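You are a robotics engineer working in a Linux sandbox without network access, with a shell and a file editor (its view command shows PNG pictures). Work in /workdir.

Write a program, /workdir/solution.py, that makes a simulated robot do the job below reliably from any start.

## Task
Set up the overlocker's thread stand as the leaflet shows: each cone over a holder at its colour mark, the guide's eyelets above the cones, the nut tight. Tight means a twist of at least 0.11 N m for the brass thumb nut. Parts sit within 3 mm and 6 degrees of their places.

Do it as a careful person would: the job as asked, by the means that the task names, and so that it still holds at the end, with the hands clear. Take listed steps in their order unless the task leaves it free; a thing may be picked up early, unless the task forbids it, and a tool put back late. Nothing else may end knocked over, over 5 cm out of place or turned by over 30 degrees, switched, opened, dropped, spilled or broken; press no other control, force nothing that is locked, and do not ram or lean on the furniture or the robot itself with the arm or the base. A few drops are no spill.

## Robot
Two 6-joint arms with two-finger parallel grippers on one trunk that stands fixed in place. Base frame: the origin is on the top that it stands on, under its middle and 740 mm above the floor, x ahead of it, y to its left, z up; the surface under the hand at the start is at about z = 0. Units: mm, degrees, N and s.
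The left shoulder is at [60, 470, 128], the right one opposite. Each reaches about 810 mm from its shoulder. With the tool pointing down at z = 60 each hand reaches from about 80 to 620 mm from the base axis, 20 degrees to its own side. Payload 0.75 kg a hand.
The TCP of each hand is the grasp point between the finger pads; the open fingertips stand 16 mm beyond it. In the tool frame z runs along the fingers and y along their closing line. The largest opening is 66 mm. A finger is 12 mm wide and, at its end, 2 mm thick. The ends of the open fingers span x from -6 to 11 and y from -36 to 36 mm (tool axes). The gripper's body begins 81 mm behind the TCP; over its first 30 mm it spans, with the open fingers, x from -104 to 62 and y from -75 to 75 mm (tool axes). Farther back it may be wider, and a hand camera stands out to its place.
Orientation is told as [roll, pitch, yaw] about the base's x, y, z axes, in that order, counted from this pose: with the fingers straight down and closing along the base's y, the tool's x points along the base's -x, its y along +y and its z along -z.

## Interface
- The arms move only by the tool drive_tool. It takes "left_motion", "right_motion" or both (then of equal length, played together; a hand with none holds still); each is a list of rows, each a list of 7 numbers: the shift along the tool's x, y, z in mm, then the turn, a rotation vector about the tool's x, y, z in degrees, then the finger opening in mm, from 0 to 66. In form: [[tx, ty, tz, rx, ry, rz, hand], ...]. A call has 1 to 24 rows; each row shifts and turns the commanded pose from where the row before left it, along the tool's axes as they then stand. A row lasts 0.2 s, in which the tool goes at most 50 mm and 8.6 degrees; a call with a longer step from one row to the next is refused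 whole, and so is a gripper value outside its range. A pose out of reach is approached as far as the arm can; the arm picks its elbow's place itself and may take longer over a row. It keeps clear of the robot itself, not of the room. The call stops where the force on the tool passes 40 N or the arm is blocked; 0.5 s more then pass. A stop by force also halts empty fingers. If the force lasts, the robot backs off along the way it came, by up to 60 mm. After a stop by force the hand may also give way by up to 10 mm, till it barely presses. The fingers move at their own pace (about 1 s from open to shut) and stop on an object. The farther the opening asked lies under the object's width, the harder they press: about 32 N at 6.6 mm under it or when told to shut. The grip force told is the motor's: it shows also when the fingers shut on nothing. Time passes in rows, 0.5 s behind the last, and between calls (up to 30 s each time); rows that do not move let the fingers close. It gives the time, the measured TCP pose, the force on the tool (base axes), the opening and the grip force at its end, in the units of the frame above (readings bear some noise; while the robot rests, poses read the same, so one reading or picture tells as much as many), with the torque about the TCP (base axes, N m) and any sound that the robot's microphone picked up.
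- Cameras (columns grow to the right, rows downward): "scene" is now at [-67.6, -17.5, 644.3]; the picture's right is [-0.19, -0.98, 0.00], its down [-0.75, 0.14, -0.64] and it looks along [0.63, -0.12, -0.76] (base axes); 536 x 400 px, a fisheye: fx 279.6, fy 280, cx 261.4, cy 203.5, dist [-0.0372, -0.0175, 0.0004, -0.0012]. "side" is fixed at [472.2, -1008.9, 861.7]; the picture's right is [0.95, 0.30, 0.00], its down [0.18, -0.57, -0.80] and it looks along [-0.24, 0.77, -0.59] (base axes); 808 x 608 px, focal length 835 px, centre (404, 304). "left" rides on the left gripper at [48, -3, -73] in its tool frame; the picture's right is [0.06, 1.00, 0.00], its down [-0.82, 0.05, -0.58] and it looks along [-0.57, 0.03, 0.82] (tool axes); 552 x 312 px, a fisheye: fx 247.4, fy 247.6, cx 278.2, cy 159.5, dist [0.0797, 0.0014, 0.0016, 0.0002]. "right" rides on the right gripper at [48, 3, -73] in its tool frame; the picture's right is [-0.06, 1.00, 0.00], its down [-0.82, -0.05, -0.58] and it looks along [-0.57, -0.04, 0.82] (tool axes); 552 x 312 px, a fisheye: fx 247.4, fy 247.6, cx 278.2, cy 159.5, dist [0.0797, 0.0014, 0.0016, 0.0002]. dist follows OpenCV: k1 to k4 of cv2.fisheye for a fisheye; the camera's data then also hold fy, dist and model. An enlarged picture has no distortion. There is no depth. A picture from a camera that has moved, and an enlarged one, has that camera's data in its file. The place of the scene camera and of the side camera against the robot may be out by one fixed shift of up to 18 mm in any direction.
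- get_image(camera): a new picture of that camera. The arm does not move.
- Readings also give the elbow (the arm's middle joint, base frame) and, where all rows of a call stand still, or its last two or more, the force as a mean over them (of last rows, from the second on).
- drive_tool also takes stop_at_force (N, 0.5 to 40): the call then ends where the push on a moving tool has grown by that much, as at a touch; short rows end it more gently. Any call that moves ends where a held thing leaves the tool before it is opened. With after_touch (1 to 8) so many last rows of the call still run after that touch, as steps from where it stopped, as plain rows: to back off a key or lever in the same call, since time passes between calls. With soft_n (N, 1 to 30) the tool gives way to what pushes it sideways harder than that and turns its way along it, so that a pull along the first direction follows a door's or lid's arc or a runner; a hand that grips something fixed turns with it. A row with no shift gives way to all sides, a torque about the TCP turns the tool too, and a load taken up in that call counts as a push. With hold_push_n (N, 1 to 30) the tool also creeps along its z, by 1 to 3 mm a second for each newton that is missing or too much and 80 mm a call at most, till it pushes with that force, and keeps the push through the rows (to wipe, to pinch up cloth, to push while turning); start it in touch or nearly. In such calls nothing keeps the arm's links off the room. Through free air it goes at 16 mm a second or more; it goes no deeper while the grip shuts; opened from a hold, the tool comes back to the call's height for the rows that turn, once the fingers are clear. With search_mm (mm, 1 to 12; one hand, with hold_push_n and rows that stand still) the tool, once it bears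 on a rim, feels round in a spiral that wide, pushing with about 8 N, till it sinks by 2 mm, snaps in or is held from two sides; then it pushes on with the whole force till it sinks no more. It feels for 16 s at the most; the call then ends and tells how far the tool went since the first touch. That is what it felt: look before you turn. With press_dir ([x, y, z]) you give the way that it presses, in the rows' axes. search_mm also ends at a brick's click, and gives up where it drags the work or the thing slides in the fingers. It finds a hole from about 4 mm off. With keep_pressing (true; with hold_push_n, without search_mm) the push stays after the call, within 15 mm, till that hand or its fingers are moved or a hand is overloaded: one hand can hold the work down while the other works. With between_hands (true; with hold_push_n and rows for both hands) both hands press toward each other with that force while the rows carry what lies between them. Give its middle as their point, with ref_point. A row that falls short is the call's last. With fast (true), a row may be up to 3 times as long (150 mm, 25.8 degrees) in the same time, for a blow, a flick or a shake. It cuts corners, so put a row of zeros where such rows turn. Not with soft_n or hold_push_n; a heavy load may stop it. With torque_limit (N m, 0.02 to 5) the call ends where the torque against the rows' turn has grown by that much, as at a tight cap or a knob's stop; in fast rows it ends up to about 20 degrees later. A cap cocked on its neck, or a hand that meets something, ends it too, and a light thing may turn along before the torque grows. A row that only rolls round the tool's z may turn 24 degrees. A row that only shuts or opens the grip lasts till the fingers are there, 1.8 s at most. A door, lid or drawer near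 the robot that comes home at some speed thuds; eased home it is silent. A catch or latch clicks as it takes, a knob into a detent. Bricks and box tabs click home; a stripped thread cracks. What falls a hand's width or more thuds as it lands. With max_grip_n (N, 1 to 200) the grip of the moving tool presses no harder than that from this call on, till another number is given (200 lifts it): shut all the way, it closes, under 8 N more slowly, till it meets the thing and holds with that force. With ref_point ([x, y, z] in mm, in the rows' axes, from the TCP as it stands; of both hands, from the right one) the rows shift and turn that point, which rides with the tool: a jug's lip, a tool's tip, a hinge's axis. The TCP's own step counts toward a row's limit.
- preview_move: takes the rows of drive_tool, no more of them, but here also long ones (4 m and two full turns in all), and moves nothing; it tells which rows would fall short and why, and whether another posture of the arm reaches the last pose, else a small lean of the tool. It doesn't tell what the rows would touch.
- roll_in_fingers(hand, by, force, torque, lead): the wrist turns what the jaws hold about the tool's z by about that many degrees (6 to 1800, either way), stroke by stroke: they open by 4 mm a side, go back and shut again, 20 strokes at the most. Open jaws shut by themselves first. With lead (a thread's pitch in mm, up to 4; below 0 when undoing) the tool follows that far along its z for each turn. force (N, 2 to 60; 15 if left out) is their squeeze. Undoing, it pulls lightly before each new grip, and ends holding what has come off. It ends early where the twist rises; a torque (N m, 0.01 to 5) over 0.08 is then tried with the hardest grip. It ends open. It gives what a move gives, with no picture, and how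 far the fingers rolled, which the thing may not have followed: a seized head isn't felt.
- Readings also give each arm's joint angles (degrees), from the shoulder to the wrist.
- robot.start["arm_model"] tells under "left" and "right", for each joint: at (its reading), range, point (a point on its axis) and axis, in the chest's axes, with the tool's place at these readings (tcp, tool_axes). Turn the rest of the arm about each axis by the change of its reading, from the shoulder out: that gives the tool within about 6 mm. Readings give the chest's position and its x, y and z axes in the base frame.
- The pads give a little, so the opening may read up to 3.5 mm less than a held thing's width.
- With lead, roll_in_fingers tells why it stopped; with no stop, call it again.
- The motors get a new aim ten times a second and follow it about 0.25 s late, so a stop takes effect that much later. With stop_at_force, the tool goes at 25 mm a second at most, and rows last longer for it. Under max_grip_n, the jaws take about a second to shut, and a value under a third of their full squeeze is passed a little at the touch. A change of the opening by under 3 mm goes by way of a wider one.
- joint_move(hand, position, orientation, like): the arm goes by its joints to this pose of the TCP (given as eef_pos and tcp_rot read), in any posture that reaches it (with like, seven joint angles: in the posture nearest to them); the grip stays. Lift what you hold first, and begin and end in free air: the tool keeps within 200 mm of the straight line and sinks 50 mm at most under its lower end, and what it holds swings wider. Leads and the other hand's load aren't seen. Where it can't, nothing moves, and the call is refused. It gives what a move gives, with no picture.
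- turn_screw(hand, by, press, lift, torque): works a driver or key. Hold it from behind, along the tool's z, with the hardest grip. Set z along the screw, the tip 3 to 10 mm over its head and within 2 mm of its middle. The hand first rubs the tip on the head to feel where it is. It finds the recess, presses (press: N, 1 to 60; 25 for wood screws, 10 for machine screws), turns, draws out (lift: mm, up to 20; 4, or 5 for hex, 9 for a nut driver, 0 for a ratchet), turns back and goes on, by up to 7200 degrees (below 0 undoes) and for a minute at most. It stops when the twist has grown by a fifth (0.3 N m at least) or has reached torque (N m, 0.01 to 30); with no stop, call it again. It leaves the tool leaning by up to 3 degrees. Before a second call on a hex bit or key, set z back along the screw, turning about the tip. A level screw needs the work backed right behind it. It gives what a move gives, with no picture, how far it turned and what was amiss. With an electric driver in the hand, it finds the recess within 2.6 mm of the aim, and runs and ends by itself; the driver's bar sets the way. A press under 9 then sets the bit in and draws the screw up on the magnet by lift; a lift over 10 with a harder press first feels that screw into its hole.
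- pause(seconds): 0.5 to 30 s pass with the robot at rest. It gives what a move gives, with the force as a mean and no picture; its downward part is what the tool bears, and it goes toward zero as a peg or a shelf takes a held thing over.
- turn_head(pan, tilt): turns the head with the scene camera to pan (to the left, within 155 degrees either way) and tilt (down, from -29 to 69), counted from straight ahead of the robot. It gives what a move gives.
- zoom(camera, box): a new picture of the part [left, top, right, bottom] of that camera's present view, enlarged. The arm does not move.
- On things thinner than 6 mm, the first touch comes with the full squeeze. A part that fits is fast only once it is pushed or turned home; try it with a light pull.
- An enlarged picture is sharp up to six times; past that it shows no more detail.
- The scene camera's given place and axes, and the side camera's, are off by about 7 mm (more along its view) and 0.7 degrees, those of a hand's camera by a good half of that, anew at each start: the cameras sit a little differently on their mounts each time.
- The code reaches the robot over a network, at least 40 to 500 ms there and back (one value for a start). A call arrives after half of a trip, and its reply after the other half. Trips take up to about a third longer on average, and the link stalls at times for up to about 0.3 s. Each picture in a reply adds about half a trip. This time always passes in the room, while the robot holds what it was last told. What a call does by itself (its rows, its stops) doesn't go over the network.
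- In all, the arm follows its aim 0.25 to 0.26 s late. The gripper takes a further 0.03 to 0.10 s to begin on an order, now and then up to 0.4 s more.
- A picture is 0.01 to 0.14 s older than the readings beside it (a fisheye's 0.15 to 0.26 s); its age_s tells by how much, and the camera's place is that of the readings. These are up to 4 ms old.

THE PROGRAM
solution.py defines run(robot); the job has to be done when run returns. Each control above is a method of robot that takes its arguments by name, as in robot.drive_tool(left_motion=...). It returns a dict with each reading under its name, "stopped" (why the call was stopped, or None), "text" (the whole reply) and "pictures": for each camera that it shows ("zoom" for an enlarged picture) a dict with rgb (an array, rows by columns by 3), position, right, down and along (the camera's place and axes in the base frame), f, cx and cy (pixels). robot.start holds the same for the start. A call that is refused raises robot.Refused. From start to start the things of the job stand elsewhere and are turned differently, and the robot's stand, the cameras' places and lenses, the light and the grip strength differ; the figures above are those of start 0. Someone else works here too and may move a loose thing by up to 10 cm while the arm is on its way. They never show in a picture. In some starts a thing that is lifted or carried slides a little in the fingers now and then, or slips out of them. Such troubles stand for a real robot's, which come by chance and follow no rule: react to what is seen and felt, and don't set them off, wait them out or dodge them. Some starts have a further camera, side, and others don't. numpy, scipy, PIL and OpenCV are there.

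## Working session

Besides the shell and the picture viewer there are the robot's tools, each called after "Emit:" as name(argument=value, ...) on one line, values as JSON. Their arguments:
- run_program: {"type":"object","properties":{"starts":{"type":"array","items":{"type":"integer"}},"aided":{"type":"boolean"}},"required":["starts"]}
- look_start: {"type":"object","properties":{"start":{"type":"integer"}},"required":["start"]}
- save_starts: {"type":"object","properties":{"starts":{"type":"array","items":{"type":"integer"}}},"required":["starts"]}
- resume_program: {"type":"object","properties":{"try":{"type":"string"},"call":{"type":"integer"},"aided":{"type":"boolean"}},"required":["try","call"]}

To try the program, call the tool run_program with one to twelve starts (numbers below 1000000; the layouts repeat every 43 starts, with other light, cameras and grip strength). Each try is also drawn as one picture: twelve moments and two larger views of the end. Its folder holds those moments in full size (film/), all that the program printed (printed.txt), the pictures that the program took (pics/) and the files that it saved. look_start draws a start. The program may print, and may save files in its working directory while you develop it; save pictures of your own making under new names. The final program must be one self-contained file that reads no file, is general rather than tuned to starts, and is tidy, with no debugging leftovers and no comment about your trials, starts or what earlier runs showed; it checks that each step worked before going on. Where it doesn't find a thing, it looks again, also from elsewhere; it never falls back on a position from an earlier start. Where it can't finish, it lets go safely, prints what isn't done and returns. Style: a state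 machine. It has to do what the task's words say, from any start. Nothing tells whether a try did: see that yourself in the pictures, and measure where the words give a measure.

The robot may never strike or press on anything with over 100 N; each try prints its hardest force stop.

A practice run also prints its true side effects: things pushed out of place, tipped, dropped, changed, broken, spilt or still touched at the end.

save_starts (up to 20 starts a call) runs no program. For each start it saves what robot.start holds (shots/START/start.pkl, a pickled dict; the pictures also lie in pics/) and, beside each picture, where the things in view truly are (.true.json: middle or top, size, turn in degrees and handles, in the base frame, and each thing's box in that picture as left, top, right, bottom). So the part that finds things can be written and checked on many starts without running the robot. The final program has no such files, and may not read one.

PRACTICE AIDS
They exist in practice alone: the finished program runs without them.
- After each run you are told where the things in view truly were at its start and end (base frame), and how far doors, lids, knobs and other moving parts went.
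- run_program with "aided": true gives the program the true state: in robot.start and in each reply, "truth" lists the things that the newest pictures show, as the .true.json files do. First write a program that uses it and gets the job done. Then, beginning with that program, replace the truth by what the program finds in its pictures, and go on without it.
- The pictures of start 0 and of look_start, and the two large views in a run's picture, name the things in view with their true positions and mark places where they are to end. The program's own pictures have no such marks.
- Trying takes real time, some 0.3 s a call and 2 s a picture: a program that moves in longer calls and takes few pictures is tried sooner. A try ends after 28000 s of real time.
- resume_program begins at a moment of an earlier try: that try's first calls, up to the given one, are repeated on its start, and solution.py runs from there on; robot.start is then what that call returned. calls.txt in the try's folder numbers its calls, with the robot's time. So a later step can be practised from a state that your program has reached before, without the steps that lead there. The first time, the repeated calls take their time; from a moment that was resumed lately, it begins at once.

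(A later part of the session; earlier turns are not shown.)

```bash
cd /workdir && cat src/c_parts.py src/d_chain.py
```

```text
# --------------------------------------------------------------------------------- the parts
# The stand's frame lies on the table under the socket, x away from the robot and y to its left.
# A part's frame lies under its middle and is turned like the stand's once the part is in place.

PLATE_TOP, SOCKET_TOP, PIN_TOP = 16.0, 38.0, 76.0
PLATE_MIDDLE, PLATE_SIZE = vec(-43.7, 0, PLATE_TOP / 2), vec(126.6, 329.3, PLATE_TOP)
PIN_X, MARK_X, PIN_YS = -60.0, -98.0, (117.0, 39.0, -39.0, -117.0)
RACK_TOP, RACK_FLOOR, RACK_HOLE_Y = 22.0, 4.0, 35.0
LOWER_SHOULDER, LOWER_TOP = 90.0, 110.0
UPPER_SHOULDER, UPPER_TENON, UPPER_TOP = 70.0, 83.0, 99.0
GUIDE_TOP, NUT_TOP, HOLDER_TOP, CONE_TOP = 14.0, 12.0, 40.0, 110.0
THREAD_LENGTH = 5.0     # the nut drops onto the stud till it is this far over the guide


def plate_shape():
    shape = Shape(2.5)
    shape.box(PLATE_MIDDLE, PLATE_SIZE, 3, BRIGHT, foot=False)
    for y in PIN_YS:
        shape.rectangle((MARK_X, y, PLATE_TOP + 0.3), (9, 40), DARK)
        shape.lathe([(3, PLATE_TOP), (3, PIN_TOP - 2), (2.1, PIN_TOP)], (PIN_X, y), DARK, weight=0.5)
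    for y in (150, -150):
        shape.circle(vec(7, y, PLATE_TOP + 0.3), 3.7, DARK)
    shape.box((0, 0, (SOCKET_TOP + PLATE_TOP) / 2), (26, 31.7, SOCKET_TOP - PLATE_TOP), 2,
              weight=0.3, foot=False)
    shape.rectangle((0, 0, SOCKET_TOP), (12.7, 18.7), DARK)
    return shape


def rack_shape():
    shape = Shape(2)
    shape.box((0, 0, RACK_TOP / 2), (50, 130, RACK_TOP), 2, crease=True)
    return shape


def leaflet_shape():
    """The leaflet's board on its easel; the frame lies at the middle of its lower edge."""
    shape, face = Shape(5), unit(vec(-265, 0, 148))
    corners = [(0, 210.5, 1), (0, -210.5, 1), (148, -210.5, 265), (148, 210.5, 265)]
    for a, b, out in zip(corners, np.roll(corners, -1, 0), (-UP, -Y_AXIS, UP, Y_AXIS)):
        shape.line(a, b, face, face + 1e-3 * out, 0, BRIGHT)
    shape.hull(corners + [(190, 210.5, 0), (190, -210.5, 0)])
    return shape


def holder_shape():
    shape = Shape(1.5)
    shape.lathe([(23, 0), (23, 14), (18, HOLDER_TOP)], creases={2: BRIGHT})
    shape.circle(vec(0, 0, HOLDER_TOP), 3.5, DARK)
    return shape


def cone_shape():
    shape = Shape(2)
    shape.lathe([(29.2, 0), (28.3, 6.3)])
    shape.lathe([(29.25, 6.3), (21, 97.8)], creases={1: EITHER})
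    shape.lathe([(13, 97.8), (11, CONE_TOP)], creases={1: BRIGHT})
    shape.circle(vec(0, 0, CONE_TOP), 7.9, DARK)
    return shape


def lower_shape():
    shape = Shape(1)
    shape.box((0, 0, LOWER_SHOULDER / 2), (12, 18, LOWER_SHOULDER), crease=True)
    shape.box((0, 0, (LOWER_SHOULDER + LOWER_TOP - 1) / 2), (6, 12, LOWER_TOP - 1 - LOWER_SHOULDER),
              crease=True, foot=False)
    shape.rectangle((0, 0, LOWER_TOP), (4, 10), EITHER)
    return shape


def upper_shape():
    shape = Shape(1)
    shape.box((0, 0, UPPER_SHOULDER / 2), (11.8, 17.8, UPPER_SHOULDER), 0.8, crease=True)
    shape.box((0, 0, (UPPER_SHOULDER + UPPER_TENON - 1) / 2), (6, 12, UPPER_TENON - 1 - UPPER_SHOULDER),
              crease=True, foot=False)
    shape.lathe([(2.5, UPPER_TENON), (2.5, UPPER_TOP - 1), (1.5, UPPER_TOP)])
    return shape


def guide_shape():
    shape = Shape(2)
    shape.box((0, 0, GUIDE_TOP / 2), (16, 260, GUIDE_TOP), 2)
    shape.rectangle((0, 0, GUIDE_TOP), (6.7, 12.7), DARK)
    for y in PIN_YS:
        shape.lathe([(7, 3), (7, 9)], (PIN_X, y), creases={1: EITHER})
        shape.circle(vec(PIN_X, y, 9), 2.8, EITHER)
        shape.box((-30.5, y, 5.3), (44, 5, 4.7))
    return shape


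def nut_shape():
    shape = Shape(1)
    shape.lathe([(11, 0), (11.4, 0.4), (11.4, NUT_TOP - 0.4), (11, NUT_TOP)], creases={3: EITHER})
    shape.circle(vec(0, 0, NUT_TOP), 2.75, DARK)
    return shape


def finger_outline(opening):
    """The edges of the fingertips that the hand's own camera sees, in the tool's frame."""
    shape, face = Shape(1.5), unit(vec(48, 0, -80))
    for side in (1, -1):
        for a, b, out in (((7.13, -0.08, 15.96), (-1.5, -0.08, 15.99), (0, -1, 0)),
                          ((-2.0, 0.08, 15.49), (-16.54, 4.12, -25), (-1, -1, 0)),
                          ((7.83, 3.71, 15.66), (13.24, 14.09, -10), (1, 0, 1))):
            a, b = (vec(x, side * (opening / 2 + y), z) for x, y, z in (a, b))
            shape.line(a, b, face, face + 1e-3 * vec(*out) * (1, side, 1), 0, DARK)
    return shape


def finger_solids(opening):
    """What the fingers hide from the hand's own camera."""
    shape = Shape()
    tip = [(x, y, 16) for x in (-2, 8) for y in (0, 3.7)]
    tip += [(-16.5, 4.1, -25), (13.3, 14.1, -10), (13, 3, -10)]
    tip += [(x, y, -60) for x in (-28, 23) for y in (7, 34)]
    for side in (1, -1):
        for corners in (tip, itertools.product((-20, 19), (6, 50), (-24, -70))):
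            shape.hull([(x, side * (opening / 2 + y), z) for x, y, z in corners])
    return shape


# Colours against the plate's white: brightness, red over green and green over blue, as logarithms,
# and how far each may stray.
TINTS = {"white": ((0.0, 0.0, 0.0), (0.25, 0.08, 0.09)),
         "table": ((-0.5, 0.26, 0.33), (0.35, 0.07, 0.11)),
         "beech": ((-0.3, 0.2, 0.34), (0.1, 0.04, 0.08)),
         "grey": ((-0.5, 0.0, -0.03), (0.25, 0.08, 0.12)),
         "brass": ((-0.35, 0.17, 0.75), (0.4, 0.07, 0.22)),
         "yellow": ((-0.25, 0.21, 1.3), (0.4, 0.12, 0.45)),
         "teal": ((-0.5, -0.75, -0.06), (0.4, 0.3, 0.15)),
         "black": ((-1.5, 0.03, -0.02), (0.45, 0.12, 0.14)),
         "red": ((-0.45, 0.95, 0.1), (0.4, 0.3, 0.16))}
THREADS = ("yellow", "teal", "black", "red")


def likeness(colours, white, tint):
    """How much colours are like a tint, from 0 to 1."""
    ratio = np.log((colours + 12) / (white + 12))
    features = np.stack([ratio.max(-1), ratio[..., 0] - ratio[..., 1],
                         ratio[..., 1] - ratio[..., 2]], -1)
    middle, spread = TINTS[tint]
    return np.exp(-0.5 * np.sum(((features - middle) / spread) ** 2, -1))


class Kind:
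    """A sort of thing: its shape, and points of it or beside it with the tint they show."""

    def __init__(self, name, shape, tints, size, period):
        self.name, self.shape, self.size = name, shape, size
        self.period = period        # the turn after which it looks the same; 0 for a round thing
        self.tints = {tint: np.array(points, float) for tint, points in tints.items()}


class PartKind(Kind):
    """A sort of part. It is gripped at the height pinch, where it has these widths along x and y.

    Its foot begins to go into the stand at the height mouth, and comes to rest at the height seat."""

    def __init__(self, name, shape, tints, size, period, pinch, widths, mouth, seat):
        super().__init__(name, shape, tints, size, period)
        self.pinch, self.widths, self.mouth, self.seat = pinch * UP, widths, mouth, seat
        self.points = shape.edges(vec(-500, 0, 500))[:, :3]
        self.outline = self.points[np.unique((self.points / 9).round(), True, axis=0)[1]]
        self.height = self.points[:, 2].max()
        self.fallen, self.lying, self.spine, self.shifts, self.taper = [], None, None, [], 0.0

    def may_fall(self, lying, tilts, shifts, taper=0.0):
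        """Tells its tilt when it lies on its side, the others at which it may come to rest, and
        where else it can be gripped, from the pinch; it narrows upward by taper."""
        long = np.abs(self.points[:, 1]).max()
        self.spine = vec(0, 0, self.height) if lying else vec(0, 2 * long, 0)
        self.lying, self.taper = lying, taper
        self.shifts = [shift * unit(self.spine) for shift in shifts]
        rolls = (0, 90) if self.period == 180 else (0,)
        tilts = [(tilt, roll) for tilt in (0, lying, *tilts) if tilt is not None for roll in rolls]
        self.fallen = [Fallen(self, rot(Y_AXIS * tilt) @ rot(UP * roll)) for tilt, roll in tilts]
        return self

    def width(self, turn):
        """The width between the fingers for a tool that heads so far off the part's x."""
        return self.widths[abs(wrap(turn, 180)) < 45]

    def turns(self):
        """The headings off its x at which the fingers can close on it."""
        return [turn for turn in range(0, 360, 90 if self.period else 15) if self.width(turn)]

    def resting(self, rotation):
        """Its pose when it is turned so and touches the table, with its middle over the origin."""
        middle = rotation @ vec(0, 0, self.height / 2)
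        return pose((*-middle[:2], -(self.points @ rotation[2]).min()), rotation)


class Fallen(Kind):
    """A way in which a dropped part may have come to rest; rest is the pose of the part's frame."""

    def __init__(self, kind, rotation):
        self.rest, spine = kind.resting(rotation), rotation @ kind.spine
        middle, tint = apply(self.rest, UP * kind.height / 2), "new " + next(iter(kind.tints))
        inside = middle + np.outer(np.linspace(-0.38, 0.22, 5), spine)
        aside = (Y_AXIS if kind.lying else rotation[:, 0]) * (0.7 * kind.widths[0] + 11)
        ends = middle + np.outer((1, -1), spine / 2 + 14 * unit(spine))
        period = 360 if kind.period or abs(rotation[2, 2]) < 0.99 else 0
        tints = {tint: inside, "not " + tint: np.r_[inside + aside, inside - aside, ends]}
        super().__init__(kind.name, Posed(kind.shape, self.rest), tints, kind.size, period)


def along_y(ys, x, z):
    return [(x, y, z) for y in ys]


def cone_kind(tint):
    body = [(-10, y, z) for y in (-12, 0, 12) for z in (25, 50, 75)]
    beside = along_y((-38, 38), 0, 45) + [(-11, 0, 106), (-42, 0, 0)]
    kind = PartKind(tint + " cone", cone_shape(), {tint: body, "not " + tint: beside},
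                    66, 0, pinch=84, widths=(45, 45), mouth=PIN_TOP, seat=PLATE_TOP)
    return kind.may_fall(95.2, (75, 115, 52, 27, 138), shifts=(0, -27, -54), taper=0.18)


PLATE = Kind("plate", plate_shape(), {
    "white": [(x, y, 16) for x in (-85, -35, 8) for y in (-155, -80, 25, 80, 155)],
    "table": [(x, y, 0) for x in (-117, 48) for y in (-140, 0, 140)] + along_y((-185, 185), -42, 0)},
    180, 360)
LEAFLET = Kind("leaflet", leaflet_shape(), {
    "white": [(0.56 * z, y, z) for y in (-203, 203) for z in (20, 90, 160, 240)]
    + along_y((-150, -50, 50, 150), 4, 7),
    "table": along_y((-180, -60, 60, 180), -10, 0),
    "not white": [(0.56 * z, y, z) for y in (-232, 232) for z in (160, 240)]}, 250, 360)
HOLDER = PartKind("holder", holder_shape(), {
    "white": [(0, -11, 40), (0, 11, 40), (11, 0, 40), (-11, 0, 40), (-19, 0, 25)],
    "not white": [(0, -32, 20), (0, 32, 20), (34, 0, 40), (-34, 0, 0)]},
    36, 0, pinch=14, widths=(46, 46), mouth=PIN_TOP, seat=PLATE_TOP)
CONES = {tint: cone_kind(tint) for tint in THREADS}
LOWER = PartKind("lower mast", lower_shape(), {"grey": [(0, 0, z) for z in (40, 60, 80, 100)]},
                 40, 180, pinch=75, widths=(12, 18), mouth=SOCKET_TOP, seat=PLATE_TOP)
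UPPER = PartKind("upper mast", upper_shape(), {"black": [(0, 0, z) for z in (30, 45, 60)]},
                 40, 180, pinch=50, widths=(12, 18), mouth=LOWER.seat + LOWER_TOP,
                 seat=LOWER.seat + LOWER_SHOULDER)
GUIDE = PartKind("guide", guide_shape(), {
    "grey": along_y((-120, -85, -50, -18, 18, 50, 85, 120), 0, 11),
    "table": along_y((-80, 0, 80), -26, 0) + along_y((-146, 146), 0, 7)},
    145, 360, pinch=9.5, widths=(16, None), mouth=UPPER.seat + UPPER_TOP,
    seat=UPPER.seat + UPPER_SHOULDER)
NUT = PartKind("nut", nut_shape(), {
    "brass": [(*(6.5 * level(a))[:2], NUT_TOP) for a in range(0, 360, 60)],
    "not brass": [(*(21 * level(a))[:2], 6) for a in range(0, 360, 60)]},
    22, 0, pinch=9.5, widths=(23.6, 23.6), mouth=GUIDE.mouth,
    seat=GUIDE.seat + GUIDE_TOP + THREAD_LENGTH)
HOLDER.may_fall(100.9, (180, 70, 35, 135), shifts=(0, 10), taper=0.38)
LOWER.may_fall(90, (75, 105, 52, 27), shifts=(0, -25, -50))
UPPER.may_fall(90, (75, 105, 52, 27), shifts=(0, -28))
GUIDE.may_fall(None, (20, -20, 45, -45), shifts=(0, 78, -78))
NUT.may_fall(90, (35,), shifts=(-2.5,))
# What the guide and the nut go onto, with its frame at the tip of the stud.
MATES = {kind: Shape().add(first.shape, UP * (first.seat - kind.mouth))
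         .add(second.shape, UP * (second.seat - kind.mouth))
         for kind, first, second in ((GUIDE, LOWER, UPPER), (NUT, UPPER, GUIDE))}
IN_RACK = {LOWER: pose((0, RACK_HOLE_Y, RACK_FLOOR)), UPPER: pose((0, -RACK_HOLE_Y, RACK_FLOOR))}
EMPTY_RACK = rack_shape()
RACK = Kind("rack", rack_shape().add(LOWER.shape, IN_RACK[LOWER][:3, 3])
            .add(UPPER.shape, IN_RACK[UPPER][:3, 3]), {
    "beech": [(x, y, RACK_TOP) for x in (-18, 18) for y in (-55, -10, 10, 55)],
    "not beech": along_y((-40, 0, 40), -36, 0) + along_y((-80, 80), 0, 0),
    "black": [(0, -RACK_HOLE_Y, z) for z in (35, 50, 65)]}, 95, 360)


# ---------------------------------------------------------------------------------- the arms

JOINTS = [0, 1, 3, 4, 5, 6]     # the third of the seven readings is no joint
ELBOW_STRAIGHT = 11.3           # the elbow's reading at the arm's full stretch


class Chain:
    """The kinematics of one arm."""

    def __init__(self, model, chest):
        self.zero = np.array(model["at"], float)[JOINTS]
        self.limits = np.array(model["range"], float)[JOINTS]
        self.points = apply(chest, np.array(model["point"])[JOINTS])
        self.axes = unit(np.array(model["axis"])[JOINTS] @ chest[:3, :3].T)
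        axes = Rotation.from_matrix(np.array(model["tool_axes"]).T).as_matrix()
        self.tool = chest @ pose(model["tcp"], axes)
        self.shoulder, elbow, wrist = self.points[[1, 2, 4]]
        self.stretch = norm(elbow - self.shoulder) + norm(wrist - elbow)
        self.wrist = apply(inv(self.tool), wrist)
        self.skew = np.array([np.cross(np.eye(3), axis) for axis in self.axes])

    def frames(self, q):
        """The tool's pose, and a point on each joint's axis and that axis."""
        angles = np.radians(q - self.zero)[:, None, None]
        turns = np.eye(3) + np.sin(angles) * self.skew + (1 - np.cos(angles)) * self.skew @ self.skew
        rotation, shift, points, axes = np.eye(3), np.zeros(3), [], []
        for turn, point, axis in zip(turns, self.points, self.axes):
            points.append(rotation @ point + shift)
            axes.append(rotation @ axis)
            rotation = rotation @ turn
            shift = points[-1] - rotation @ point
        return pose(shift, rotation) @ self.tool, np.array(points), np.array(axes)

    def forward(self, q):
        return self.frames(q)[0]

    def jacobian(self, q):
        """The tool's pose, and its shift (mm) and turn (degrees) for a degree of each joint."""
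        tool, points, axes = self.frames(q)
        return tool, np.c_[np.radians(np.cross(axes, tool[:3, 3] - points)), axes].T

    def slack(self, tool):
        """How far the arm is from its full stretch with the tool at this pose."""
        return self.stretch - norm(apply(tool, self.wrist) - self.shoulder)

    def spare(self, q):
        """How far the joints are from the ends of their ranges."""
        return np.minimum(q - self.limits[:, 0], self.limits[:, 1] - q).min()

    def self_clearance(self, tool):
        """How much nearer to the arm's own foot the robot lets the hand come."""
        return norm(apply(tool, (-20, 0, -64)) - (*self.shoulder[:2], 15)) - 205

    def forearm(self, tool):
        """Points along the forearm with the tool at this pose."""
        wrist = apply(tool, self.wrist)
        back = self.shoulder - wrist
        rise = math.sqrt(max(0, self.stretch ** 2 - back @ back))
        elbow = (back + rise * unit(UP - unit(back) * unit(back)[2])) / 2
        return wrist + np.outer((0.17, 0.34, 0.51), elbow)

    def posture(self, tool):
        """Rough joint angles for a tool pose, with the elbow up."""
        out = apply(tool, self.wrist) - self.shoulder
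        bend = 2 * math.degrees(math.acos(min(1.0, norm(out) / self.stretch)))
        upper = math.degrees(math.atan2(norm(out[:2]), out[2])) - bend / 2
        pitch = math.degrees(math.atan2(tool[:3, 2] @ level(heading(out)), tool[2, 2])) % 360
        side = math.copysign(1, self.shoulder[1])
        return vec(-side * heading(out), upper - ELBOW_STRAIGHT, bend + ELBOW_STRAIGHT, 0,
                   max(15, pitch - upper - bend), side * wrap(heading(-tool[:3, 0]) - heading(out)))

    def inverse(self, target, seed=None):
        """The joint angles near seed that give a tool pose, or None."""
        q = self.posture(target) if seed is None else np.array(seed, float)
        for _ in range(30 if self.slack(target) > 0 else 0):
            tool, jacobian = self.jacobian(q)
            miss = np.r_[target[:3, 3] - tool[:3, 3], rotvec(target[:3, :3] @ tool[:3, :3].T)]
            if np.abs(miss).max() < 2e-3:
                return q
            step = np.linalg.solve(jacobian.T @ jacobian + 1e-5 * np.eye(6), jacobian.T @ miss)
            q += step * min(1.0, 20 / np.abs(step).max())
            q[2] = max(q[2], ELBOW_STRAIGHT + 0.5)
        return None


def read_tool(reply, hand):
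    turn = Rotation.from_euler("xyz", reply[hand + "_tcp_rot"], degrees=True).as_matrix()
    return pose(reply[hand + "_eef_pos"], turn @ TOOL_DOWN)
```

```bash
cd /workdir && cat src/f_head.py src/g_hand.py src/i_scene.py
```

```text
# ---------------------------------------------------------------------------- finding things

TABLE_X, TABLE_Y = (-100, 700), (-600, 600)
HEAD_VIEWS = ((0, 56), (35, 56), (-35, 56), (0, 40))
FALLEN_SIGMA = (25, 25, 25, 12, 12, 12)     # how far a fallen part may be off a guess


def zoom_on(robot, camera, lens, points, least):
    """An enlarged picture of some points in the camera's frame."""
    pixels = np.clip(lens.project(points), 0, lens.size)
    low, high = pixels.min(0), pixels.max(0)
    half = np.clip((high - low).max(), least, lens.size[1]) / 2
    middle = np.clip((low + high) / 2, half, lens.size - half)
    box = [int(v) for v in (*(middle - half), *(middle + half))]
    return View(robot.zoom(camera=camera, box=box)["pictures"]["zoom"])


def grown(points, margin):
    """Points that lie round the given ones by a margin."""
    return (np.reshape(points, (-1, 1, 3)) + margin * np.r_[np.eye(3), -np.eye(3)]).reshape(-1, 3)


def covered(eye, points, covers):
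    """Which points lie behind one of some shapes at their poses."""
    return np.any([shape.hides(apply(inv(at), eye), apply(inv(at), points), 2.0)
                   for shape, at in covers], axis=0)


class Eye:
    """Finds things in a camera's view: by their colours first, then by their edges, enlarged."""

    def __init__(self, robot, name):
        self.robot, self.name = robot, name
        self.view = self.soft = self.camera = self.white = None
        self.maps, self.blinds = {}, []     # blinds: what rides along and hides a part of the view
        self.news = 1.0                     # 1 where the picture has changed, else less

    def take_picture(self):
        self.view = View(self.robot.get_image(camera=self.name)["pictures"][self.name])
        self.soft, self.maps = cv2.GaussianBlur(self.view.rgb, (0, 0), 0.6), {}

    def pixels(self, points):
        return self.view.project(apply(inv(self.camera), points))

    def colours(self, points):
        return View.sample(self.soft, self.pixels(points)[None])[0]

    def hidden(self, points, covers):
        """The share of some points that the camera does not see."""
        outside = ~self.view.contains(self.pixels(points))
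        return np.mean(outside | covered(self.camera[:3, 3], points, covers))

    def table_colour(self):
        points = np.mgrid[100:550:10, -400:400:10, 0:1].reshape(3, -1).T
        return np.median(self.colours(points[self.view.contains(self.pixels(points))]), 0)

    def tint_map(self, tint):
        if tint.startswith("not "):
            return 1 - self.tint_map(tint[4:])
        if tint not in self.maps:
            share = likeness(self.soft, self.white, tint.removeprefix("new "))
            self.maps[tint] = np.float32(share * self.news if tint.startswith("new ") else share)
        return self.maps[tint]

    def scores(self, kind, places, yaws):
        """How well the picture's colours agree with the thing standing at each place."""
        score = np.ones(len(places))
        cos, sin = np.cos(np.radians(yaws))[:, None], np.sin(np.radians(yaws))[:, None]
        for tint, (x, y, z) in ((tint, points.T) for tint, points in kind.tints.items()):
            hopeful = np.flatnonzero(score > 0.12)
            for i in np.array_split(hopeful, 1 + len(hopeful) // 30000) if len(hopeful) else ():
                turned_x, turned_y = cos[i] * x - sin[i] * y, sin[i] * x + cos[i] * y
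                points = np.stack([turned_x, turned_y, 0 * cos[i] + z], -1) + places[i, None]
                score[i] *= View.sample(self.tint_map(tint), self.pixels(points)).mean(1)
        return score

    def proposals(self, kind, ground, count, covers=()):
        """The likeliest poses of a thing; ground takes places to those where a thing can stand."""
        step = 3 if kind.size < 30 else 5 if kind.size < 100 else 7
        places = np.mgrid[slice(*TABLE_X, step), slice(*TABLE_Y, step), 0:1].reshape(3, -1).T
        places = ground(places.astype(float))
        tint, points = next(iter(kind.tints.items()))
        pixels = self.pixels(places + points.mean(0) * (kind.period > 0, 1, 1))
        nearby = cv2.dilate(self.tint_map(tint), np.ones((5, 5), np.uint8))
        likely = np.concatenate([View.sample(nearby, some[None])[0]
                                 for some in np.array_split(pixels, 6)])
        places = places[(likely > 0.25) & self.view.contains(pixels, 0)]
        if not len(places):
            return []
        sight = places - self.camera[:3, 3]
        turns = [np.degrees(np.arctan2(sight[:, 1], sight[:, 0]))]
        if kind.period:
            span = 24 if kind in (PLATE, LEAFLET) else kind.period / 2
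            step = 4 if kind.size > 100 else 10
            turns = [np.full(len(places), yaw) for yaw in np.arange(-span, span, step)]
        scores = np.array([self.scores(kind, places, yaws) for yaws in turns])
        yaws, scores = np.array(turns)[scores.argmax(0), np.arange(len(places))], scores.max(0)
        found = []
        while len(found) < count and scores.max() > 0.1:
            best = scores.argmax()
            guess = upright(*places[best], yaws[best])
            found += [guess] * int(self.hidden(apply(guess, points), covers) < 0.75)
            scores[np.linalg.norm(places - places[best], axis=1) < 0.7 * kind.size] = 0
        return found

    def examine(self, kind, guess, covers=(), sigma=(15, 15, 1, 0.2, 0.2, 8)):
        """Fits a thing's edges near a guess, in an enlarged picture."""
        back, eye = inv(self.camera), self.camera[:3, 3]
        corners = apply(guess, kind.shape.edges(apply(inv(guess), eye))[:, :3])
        views = [zoom_on(self.robot, self.name, self.view, apply(back, grown(corners, 20)), 80)]
        covers = [(shape, back @ at) for shape, at in covers] + self.blinds
        offsets, lifts = twists(sliding(15, 1.5, 6 * bool(kind.period), 1.5)), [0]
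        if isinstance(kind, Fallen):        # it may be tilted, and rest on other things
            offsets, lifts = twists(sliding(28, 2, 12 * bool(kind.period), 3)), [0, 40]
            sigma = FALLEN_SIGMA
        turns = (0, 180) if kind.period and (len(lifts) > 1 or kind is GUIDE) else (0,)
        fits = [Fit(back @ guess)]
        for turn, lift in itertools.product(turns, lifts):
            up = (eye - corners.mean(0)) * lift / (eye - corners.mean(0))[2]
            middle = back @ shifted(guess, up) @ upright(0, 0, 0, turn)
            fits += [fit(kind.shape, views, middle, sigma, covers, start=start)
                     for start in search(kind.shape, views, middle @ offsets, covers, blur=2, keep=2)]
        best = max(fits, key=lambda f: f.support * (f.count > 20))
        best.pose = self.camera @ best.pose
        return best

    def find(self, kind, count, ground, covers, guesses=()):
        """Up to so many standing things of a kind, as pairs of their support and their pose."""
        found = []
        for guess in [*self.proposals(kind, ground, count + 4, covers), *guesses] if count else ():
            seen = self.examine(kind, guess, covers)
            if seen.support > 0.6 and all(apart(seen.pose, other) > 20 for _, other in found):
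                found.append((seen.support, upright(*seen.pose[:2, 3], guess[2, 3], yaw_of(seen.pose))))
            if sum(support > 0.8 for support, _ in found) == count:
                break
        return sorted(found, key=lambda pair: -pair[0])[:count]

    def find_fallen(self, kind, forms, ground, covers):
        """One fit after another of a part that rests in one of some ways."""
        for form in forms:
            for guess in self.proposals(form, ground, 2, covers):
                seen = self.examine(form, guess, covers)
                if seen.count > 0.15 * len(kind.points):
                    yield Fit(seen.pose @ form.rest, seen.support)

    def polish(self, kind, guess, covers):
        """Fits a part that may be far off a guess: to the patch of its colour, then to its edges."""
        back = inv(self.camera)
        best, covers = Fit(back @ guess), [(shape, back @ at) for shape, at in covers] + self.blinds
        view = zoom_on(self.robot, self.name, self.view, apply(best.pose, grown(kind.outline, 35)), 80)
        patch = view.showing(np.minimum(3 * likeness(view.rgb, self.white, next(iter(kind.tints))), 1))
        ends = kind.height / 2 * UP + np.outer((0.5, -0.5), kind.spine)
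        swings = np.r_[np.zeros((1, 6)), 20 * np.eye(6)[3:], -20 * np.eye(6)[3:]]
        for _ in range(3):
            before, starts = best, [around(best.pose, pose(end), swings) for end in apply(best.pose, ends)]
            for start in np.concatenate(starts)[1:]:
                rough = fit(kind.shape, [patch], start, FALLEN_SIGMA, covers, (40, 24, 14)).pose
                seen = fit(kind.shape, [view], rough, FALLEN_SIGMA, covers, (10, 5, 2.5, 2))
                if seen.support > best.support and seen.count > 0.3 * len(kind.points):
                    best = seen
            if best.support < before.support + 0.03:
                break
        return Fit(self.camera @ best.pose, best.support)

    def misses(self, kind, where, covers):
        """Whether a thing that should be in plain view is not there."""
        hidden = self.hidden(apply(where, next(iter(kind.tints.values()))), covers)
        yaw = yaw_of(where) if kind.period else heading(where[:3, 3] - self.camera[:3, 3])
        if hidden > 0.3 or self.scores(kind, where[None, :3, 3], vec(yaw))[0] > 0.25:
            return False
        seen = self.examine(kind, where, covers)
        return seen.support < 0.55 or apart(seen.pose, where) > 7


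class Head(Eye):
    def __init__(self, robot):
        super().__init__(robot, "scene")
        self.correction = np.eye(4)     # from the camera's told pose to its true one
        self.table = None               # the table's colour against the plate's
        self.angles, self.memory = None, {}

    def look(self, pan, tilt):
        self.robot.turn_head(pan=pan, tilt=tilt)
        self.take_picture()
        self.camera, self.angles, self.news = self.view.pose @ self.correction, (pan, tilt), 1.0
        if self.angles in self.memory:
            change = np.log((self.soft + 12) / (self.memory[self.angles] + 12))
            change = np.abs(cv2.GaussianBlur(change, (0, 0), 1) - np.median(change, (0, 1))).max(-1)
            change = cv2.morphologyEx(change, cv2.MORPH_CLOSE, np.ones((7, 7), np.uint8))
            self.news = np.clip(change / 0.05 - 0.8, 0.3, 1)

    def remember(self):
        """Keeps the picture, so that a later one tells what has changed."""
        self.memory[self.angles] = self.soft

    def find_plate(self):
        """The stand's pose, or None. The plate also gives the white and the camera's true tilt."""
        table = self.colours(np.mgrid[100:450:10, -300:300:10, 0:1].reshape(3, -1).T)
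        self.white = np.median(table[table.sum(1) > np.percentile(table.sum(1), 90)], 0)
        for guess in self.proposals(PLATE, lambda places: places[places[:, 0] > 80], 3):
            seen = self.examine(PLATE, guess, sigma=(20, 20, 12, 1, 1, 8))
            if seen.support > 0.7:
                stand = upright(*seen.pose[:2, 3], 0, yaw_of(seen.pose))
                self.camera = stand @ inv(seen.pose) @ self.camera
                self.correction = inv(self.view.pose) @ self.camera
                self.white = np.median(self.colours(apply(stand, PLATE.tints["white"])), 0)
                self.table, self.maps = self.table_colour() / self.white, {}
                return stand
        return None

    def marks(self, stand):
        """The colour of the mark at each pin, from the robot's left to its right."""
        spots = [apply(stand, along_y((y - 10, y, y + 10), MARK_X, PLATE_TOP)) for y in PIN_YS]
        seen = [np.median(self.colours(points), 0) for points in spots]
        return max(itertools.permutations(THREADS),
                   key=lambda order: sum(np.log(likeness(colour, self.white, tint) + 1e-12)
                                         for colour, tint in zip(seen, order)))


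class HandEye(Eye):
    """A hand's camera as it stands now. It takes its white from the table's colour."""

    def __init__(self, arm, head):
        super().__init__(arm.robot, arm.hand)
        arm.read(self.robot.pause(seconds=0.5))
        self.take_picture()
        self.camera = arm.tool @ arm.mount
        self.white = self.table_colour() / head.table
        self.blinds = [(finger_solids(arm.opening), inv(arm.mount))]


# -------------------------------------------------------------------------- the hand cameras

class Sight:
    """An enlarged picture from a hand's camera while the arm rests."""

    def __init__(self, arm, points):
        """It shows the points, which are given in the table's frame."""
        self.arm = arm
        seen = apply(inv(arm.tool @ arm.mount), points)
        least = np.clip(20000 / norm(seen.mean(0)), 110, 300)
        ahead = seen[seen[:, 2] >= min(10, seen[:, 2].max())]
        self.view = zoom_on(arm.robot, arm.hand, arm.lens, ahead, least)
        before = arm.q
        arm.read(arm.robot.pause(seconds=0.5))
        self.q, self.opening = (before + arm.q) / 2, arm.opening

    @property
    def tool(self):
        return self.arm.tool_at(self.q)

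    @property
    def camera(self):
        return self.tool @ self.arm.mount

    def covers(self, things):
        back = inv(self.camera)
        fingers = finger_solids(self.opening), inv(self.arm.mount)
        return [fingers] + [(shape, back @ at) for shape, at in things]

    def find(self, shape, guess, sigma, near, things=()):
        """Fits a shape near a guess, setting out from the best of the poses near."""
        covers, back = self.covers(things), inv(self.camera)
        fits = [fit(shape, [self.view], back @ guess, sigma, covers, start=start)
                for start in search(shape, [self.view], back @ near, covers, blur=2)]
        best = max(fits, key=lambda f: f.support, default=Fit(back @ guess))
        best.pose = self.camera @ best.pose
        return best

    def fix_fingers(self):
        """Calibrates the camera's mount on the fingertips."""
        shape, guess = finger_outline(self.opening), inv(self.arm.told_mount)
        spans = [(2, 1)] * 3 if self.arm.finger_fits else [(11, 1), (11, 1), (10, 2)]
        near = inv(self.arm.mount) @ twists(grid(*spans))
        fits = [fit(shape, [self.view], guess, (5, 5, 5, 0.4, 0.4, 0.4), start=start)
                for start in search(shape, [self.view], near, blur=2, keep=8, apart=2)]
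        best = max(fits, key=lambda f: f.support, default=None)
        if best is None or best.support < 0.85:
            return False
        self.arm.finger_fits.append(best)
        self.arm.calibrate()
        return True

    def fix_stand(self, shape, stand, things):
        """Calibrates the arm on the stand, so that it is truest in its present posture."""
        guess, covers = inv(self.camera) @ stand, self.covers(things)
        span = (9, 3.5, 2)[min(len(self.arm.sightings), 2)]
        turns = np.pad(grid((span, 0.7), (span, 0.7), (span // 3 * 2, 3)), ((0, 0), (3, 0)))
        sigma = (30, 30, 30, 6, 6, 6) if len(self.arm.sightings) < 3 else (4, 4, 4, 1, 1, 1)
        starts = search(shape, [self.view], twists(turns) @ guess, covers, blur=2.5, keep=4, apart=4)
        fits = [fit(shape, [self.view], guess, sigma, covers, (10, 6, 4, 2.5, 2), start)
                for start in starts]
        best = max(fits, key=lambda f: f.support * math.sqrt(f.count), default=None)
        if best is None or best.support < 0.68 or best.count < 60:
            return False
        self.arm.sightings.append((self.q, inv(best.pose), stand, best.information))
        self.arm.calibrate()
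        return True


# ------------------------------------------------------------------ what is known of the table

STEPS = ([HOLDER], list(CONES.values()), [LOWER], [UPPER], [GUIDE], [NUT])
KINDS = tuple(itertools.chain(*STEPS))


class Part:
    """A loose part: where it is (None while that is unknown), and the seat that it fills."""

    def __init__(self, kind):
        self.kind, self.pose, self.seat = kind, None, None
        self.cleared = False        # it can still be fetched when its turn comes
        self.dropped = False        # it may have fallen over, or onto other things
        self.doubts = 0             # how often it could not be fetched from where it was seen
        self.searches = self.moves = 0
        self.last, self.traces = None, []   # where it last stood, and poses near which it may be

    def lose(self, dropped=False):
        if self.pose is not None:
            self.last, self.traces = None if self.astray() else self.pose, [self.pose]
        self.pose = self.seat = None
        self.cleared, self.dropped = False, self.dropped or dropped

    def doubt(self):
        self.doubts += 1
        self.lose()

    def put(self, where):
        self.pose, self.cleared, self.dropped = where, False, where[2, 2] < 0.99
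        self.doubts, self.searches, self.moves = 0, 0, self.moves + 1

    def place(self, seen):
        self.pose = seen
        if not self.astray():
            self.pose = upright(*seen[:3, 3], yaw_of(seen))

    def astray(self):
        """Whether it has come to rest in another way than standing on the table."""
        known = self.pose is not None
        return known and self.dropped and (self.pose[2, 2] < 0.995 or self.pose[2, 3] > 7)

    def least_support(self):
        """How well a find must fit to be taken for this part."""
        return 0.76 - 0.15 * min(self.searches, 1) + 0.05 * self.doubts


class Seat:
    def __init__(self, kind, where):
        self.kind, self.pose = kind, where
        self.step = next(i for i, kinds in enumerate(STEPS) if kind in kinds)


class Scene:
    """The stand with its seats, the loose parts, and the fixtures that are in the way."""

    def __init__(self, arms, stand, marks):
        self.stand, self.robot_body = stand, (robot_shape(arms), np.eye(4))
        self.fixtures = {PLATE: (PLATE.shape, stand)}
        self.parts = [Part(kind) for kind in (HOLDER,) * 3 + KINDS]
        places = [(HOLDER, PIN_X, y) for y in PIN_YS[::-1]]
        places += [(CONES[tint], PIN_X, y) for tint, y in zip(marks, PIN_YS)]
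        places += [(kind, 0, 0) for kind in (LOWER, UPPER, GUIDE, NUT)]
        self.seats = [Seat(kind, stand @ pose((x, y, kind.seat))) for kind, x, y in places]

    def part_of(self, kind):
        return next(part for part in self.parts if part.kind is kind)

    def open_seats(self):
        return [seat for seat in self.seats if all(part.seat is not seat for part in self.parts)]

    def loose(self, kind):
        return [part for part in self.parts
                if part.kind is kind and part.pose is not None and not part.seat]

    def lost(self, kinds=KINDS):
        return [part for part in self.parts if part.kind in kinds and part.pose is None]

    def things(self, without=None):
        """The shape and pose of all that is on the table."""
        return [*self.fixtures.values()] + [(part.kind.shape, part.pose) for part in self.parts
                                            if part is not without and part.pose is not None]

    def room(self, without=None):
        return Room([self.robot_body] + self.things(without))

    def room_at(self, step):
        """What will be in the way at a step, when the parts before it are in their seats."""
        seated = [(seat.kind.shape, seat.pose) for seat in self.seats if seat.step < step]
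        return Room([self.robot_body, *self.fixtures.values()] + seated)

    def landmark(self, held=None):
        """The plate and the parts that stand firmly on it as one shape, and all other things."""
        shape = Shape().add(PLATE.shape)
        others = [thing for kind, thing in self.fixtures.items() if kind is not PLATE]
        for part in self.parts:
            if part.seat and part.kind not in MATES:
                shape.add(part.kind.shape, (inv(self.stand) @ part.pose)[:3, 3])
            elif part.pose is not None and part is not held:
                others.append((part.kind.shape, part.pose))
        return shape, others

    def free(self, places):
        """Those of the places on the table that no known thing stands on."""
        room = self.room()
        return np.concatenate([some[room.distance(some + 5 * UP, table=False) > 2]
                               for some in np.array_split(places, 1 + len(places) // 5000)])

    def floor(self, places):
        """The places on the table, or on the plate where that covers it."""
        off = np.abs(apply(inv(self.stand), places) - PLATE_MIDDLE)
        return np.c_[places[:, :2], PLATE_TOP * np.all(off[:, :2] < PLATE_SIZE[:2] / 2, 1)]

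    def verify(self, eye):
        """Forgets the places of the loose parts that a camera does not see there any more."""
        for part in self.parts:
            standing = part in self.loose(part.kind) and not part.astray()
            if standing and eye.misses(part.kind, part.pose, self.things(part)):
                part.lose()

    def seek(self, eye, thorough=False):
        """Looks in a camera's view for all that has no known place."""
        for kind, shape in ((LEAFLET, LEAFLET.shape), (RACK, EMPTY_RACK)):
            for _, where in eye.find(kind, int(kind not in self.fixtures), self.free, []):
                self.fixtures[kind] = shape, where
                for mast in self.lost(IN_RACK) if kind is RACK else ():
                    mast.pose = where @ IN_RACK[mast.kind]
        for kind in KINDS:
            lost = self.lost([kind])
            finds = eye.find(kind, len(lost), self.free, [self.robot_body] + self.things(),
                             [part.last for part in lost if part.last is not None])
            for part, (support, where) in itertools.zip_longest(lost, finds, fillvalue=(0, None)):
                if support < 0.9 and (part.dropped or thorough):
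                    fallen = self.seek_fallen(eye, kind, kind.fallen[:2], self.floor)[0]
                    if fallen.support > max(support, part.least_support() + 0.12):
                        support, where, part.dropped = fallen.support, fallen.pose, True
                    elif fallen.support > 0.25:
                        part.traces.append(fallen.pose)
                if support > part.least_support():
                    part.pose = where

    def seek_near(self, eye, part, place):
        """Looks in a view from close by for a part that rests in any way near a place."""
        def ground(places):
            return self.floor(places[np.linalg.norm((places - place)[:, :2], axis=1) < 150])

        fits = self.seek_fallen(eye, part.kind, part.kind.fallen, ground)
        seen = fits[0]
        for rough in fits[:-1]:
            if seen.support < 0.85:
                fine = self.resting(part.kind, eye.polish(part.kind, rough.pose, self.things()))
                seen = fine if fine.support > 0.85 else seen
        if seen.support > part.least_support():
            part.dropped = True
            part.place(seen.pose)

    def seek_fallen(self, eye, kind, forms, ground):
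        """Fits of a fallen part that owe no edges to the known parts, from the best to a blank."""
        known = [self.robot_body] + self.things()[len(self.fixtures):]
        masks = [(Silhouette().add(shape, edges=False), at) for shape, at in known]
        fits = []
        for seen in eye.find_fallen(kind, forms, ground, masks + [*self.fixtures.values()]):
            fits.append(self.resting(kind, seen))
            if fits[-1].support > 0.93:
                break
        return sorted(fits, key=lambda f: -f.support) + [Fit(None)]

    def resting(self, kind, seen):
        """The fit of a part, with less support if it floats or lies within other things."""
        gap = abs(self.room().distance(apply(seen.pose, kind.outline)).min())
        return Fit(seen.pose, seen.support * np.interp(gap, (5, 20), (1, 0.6)))
```

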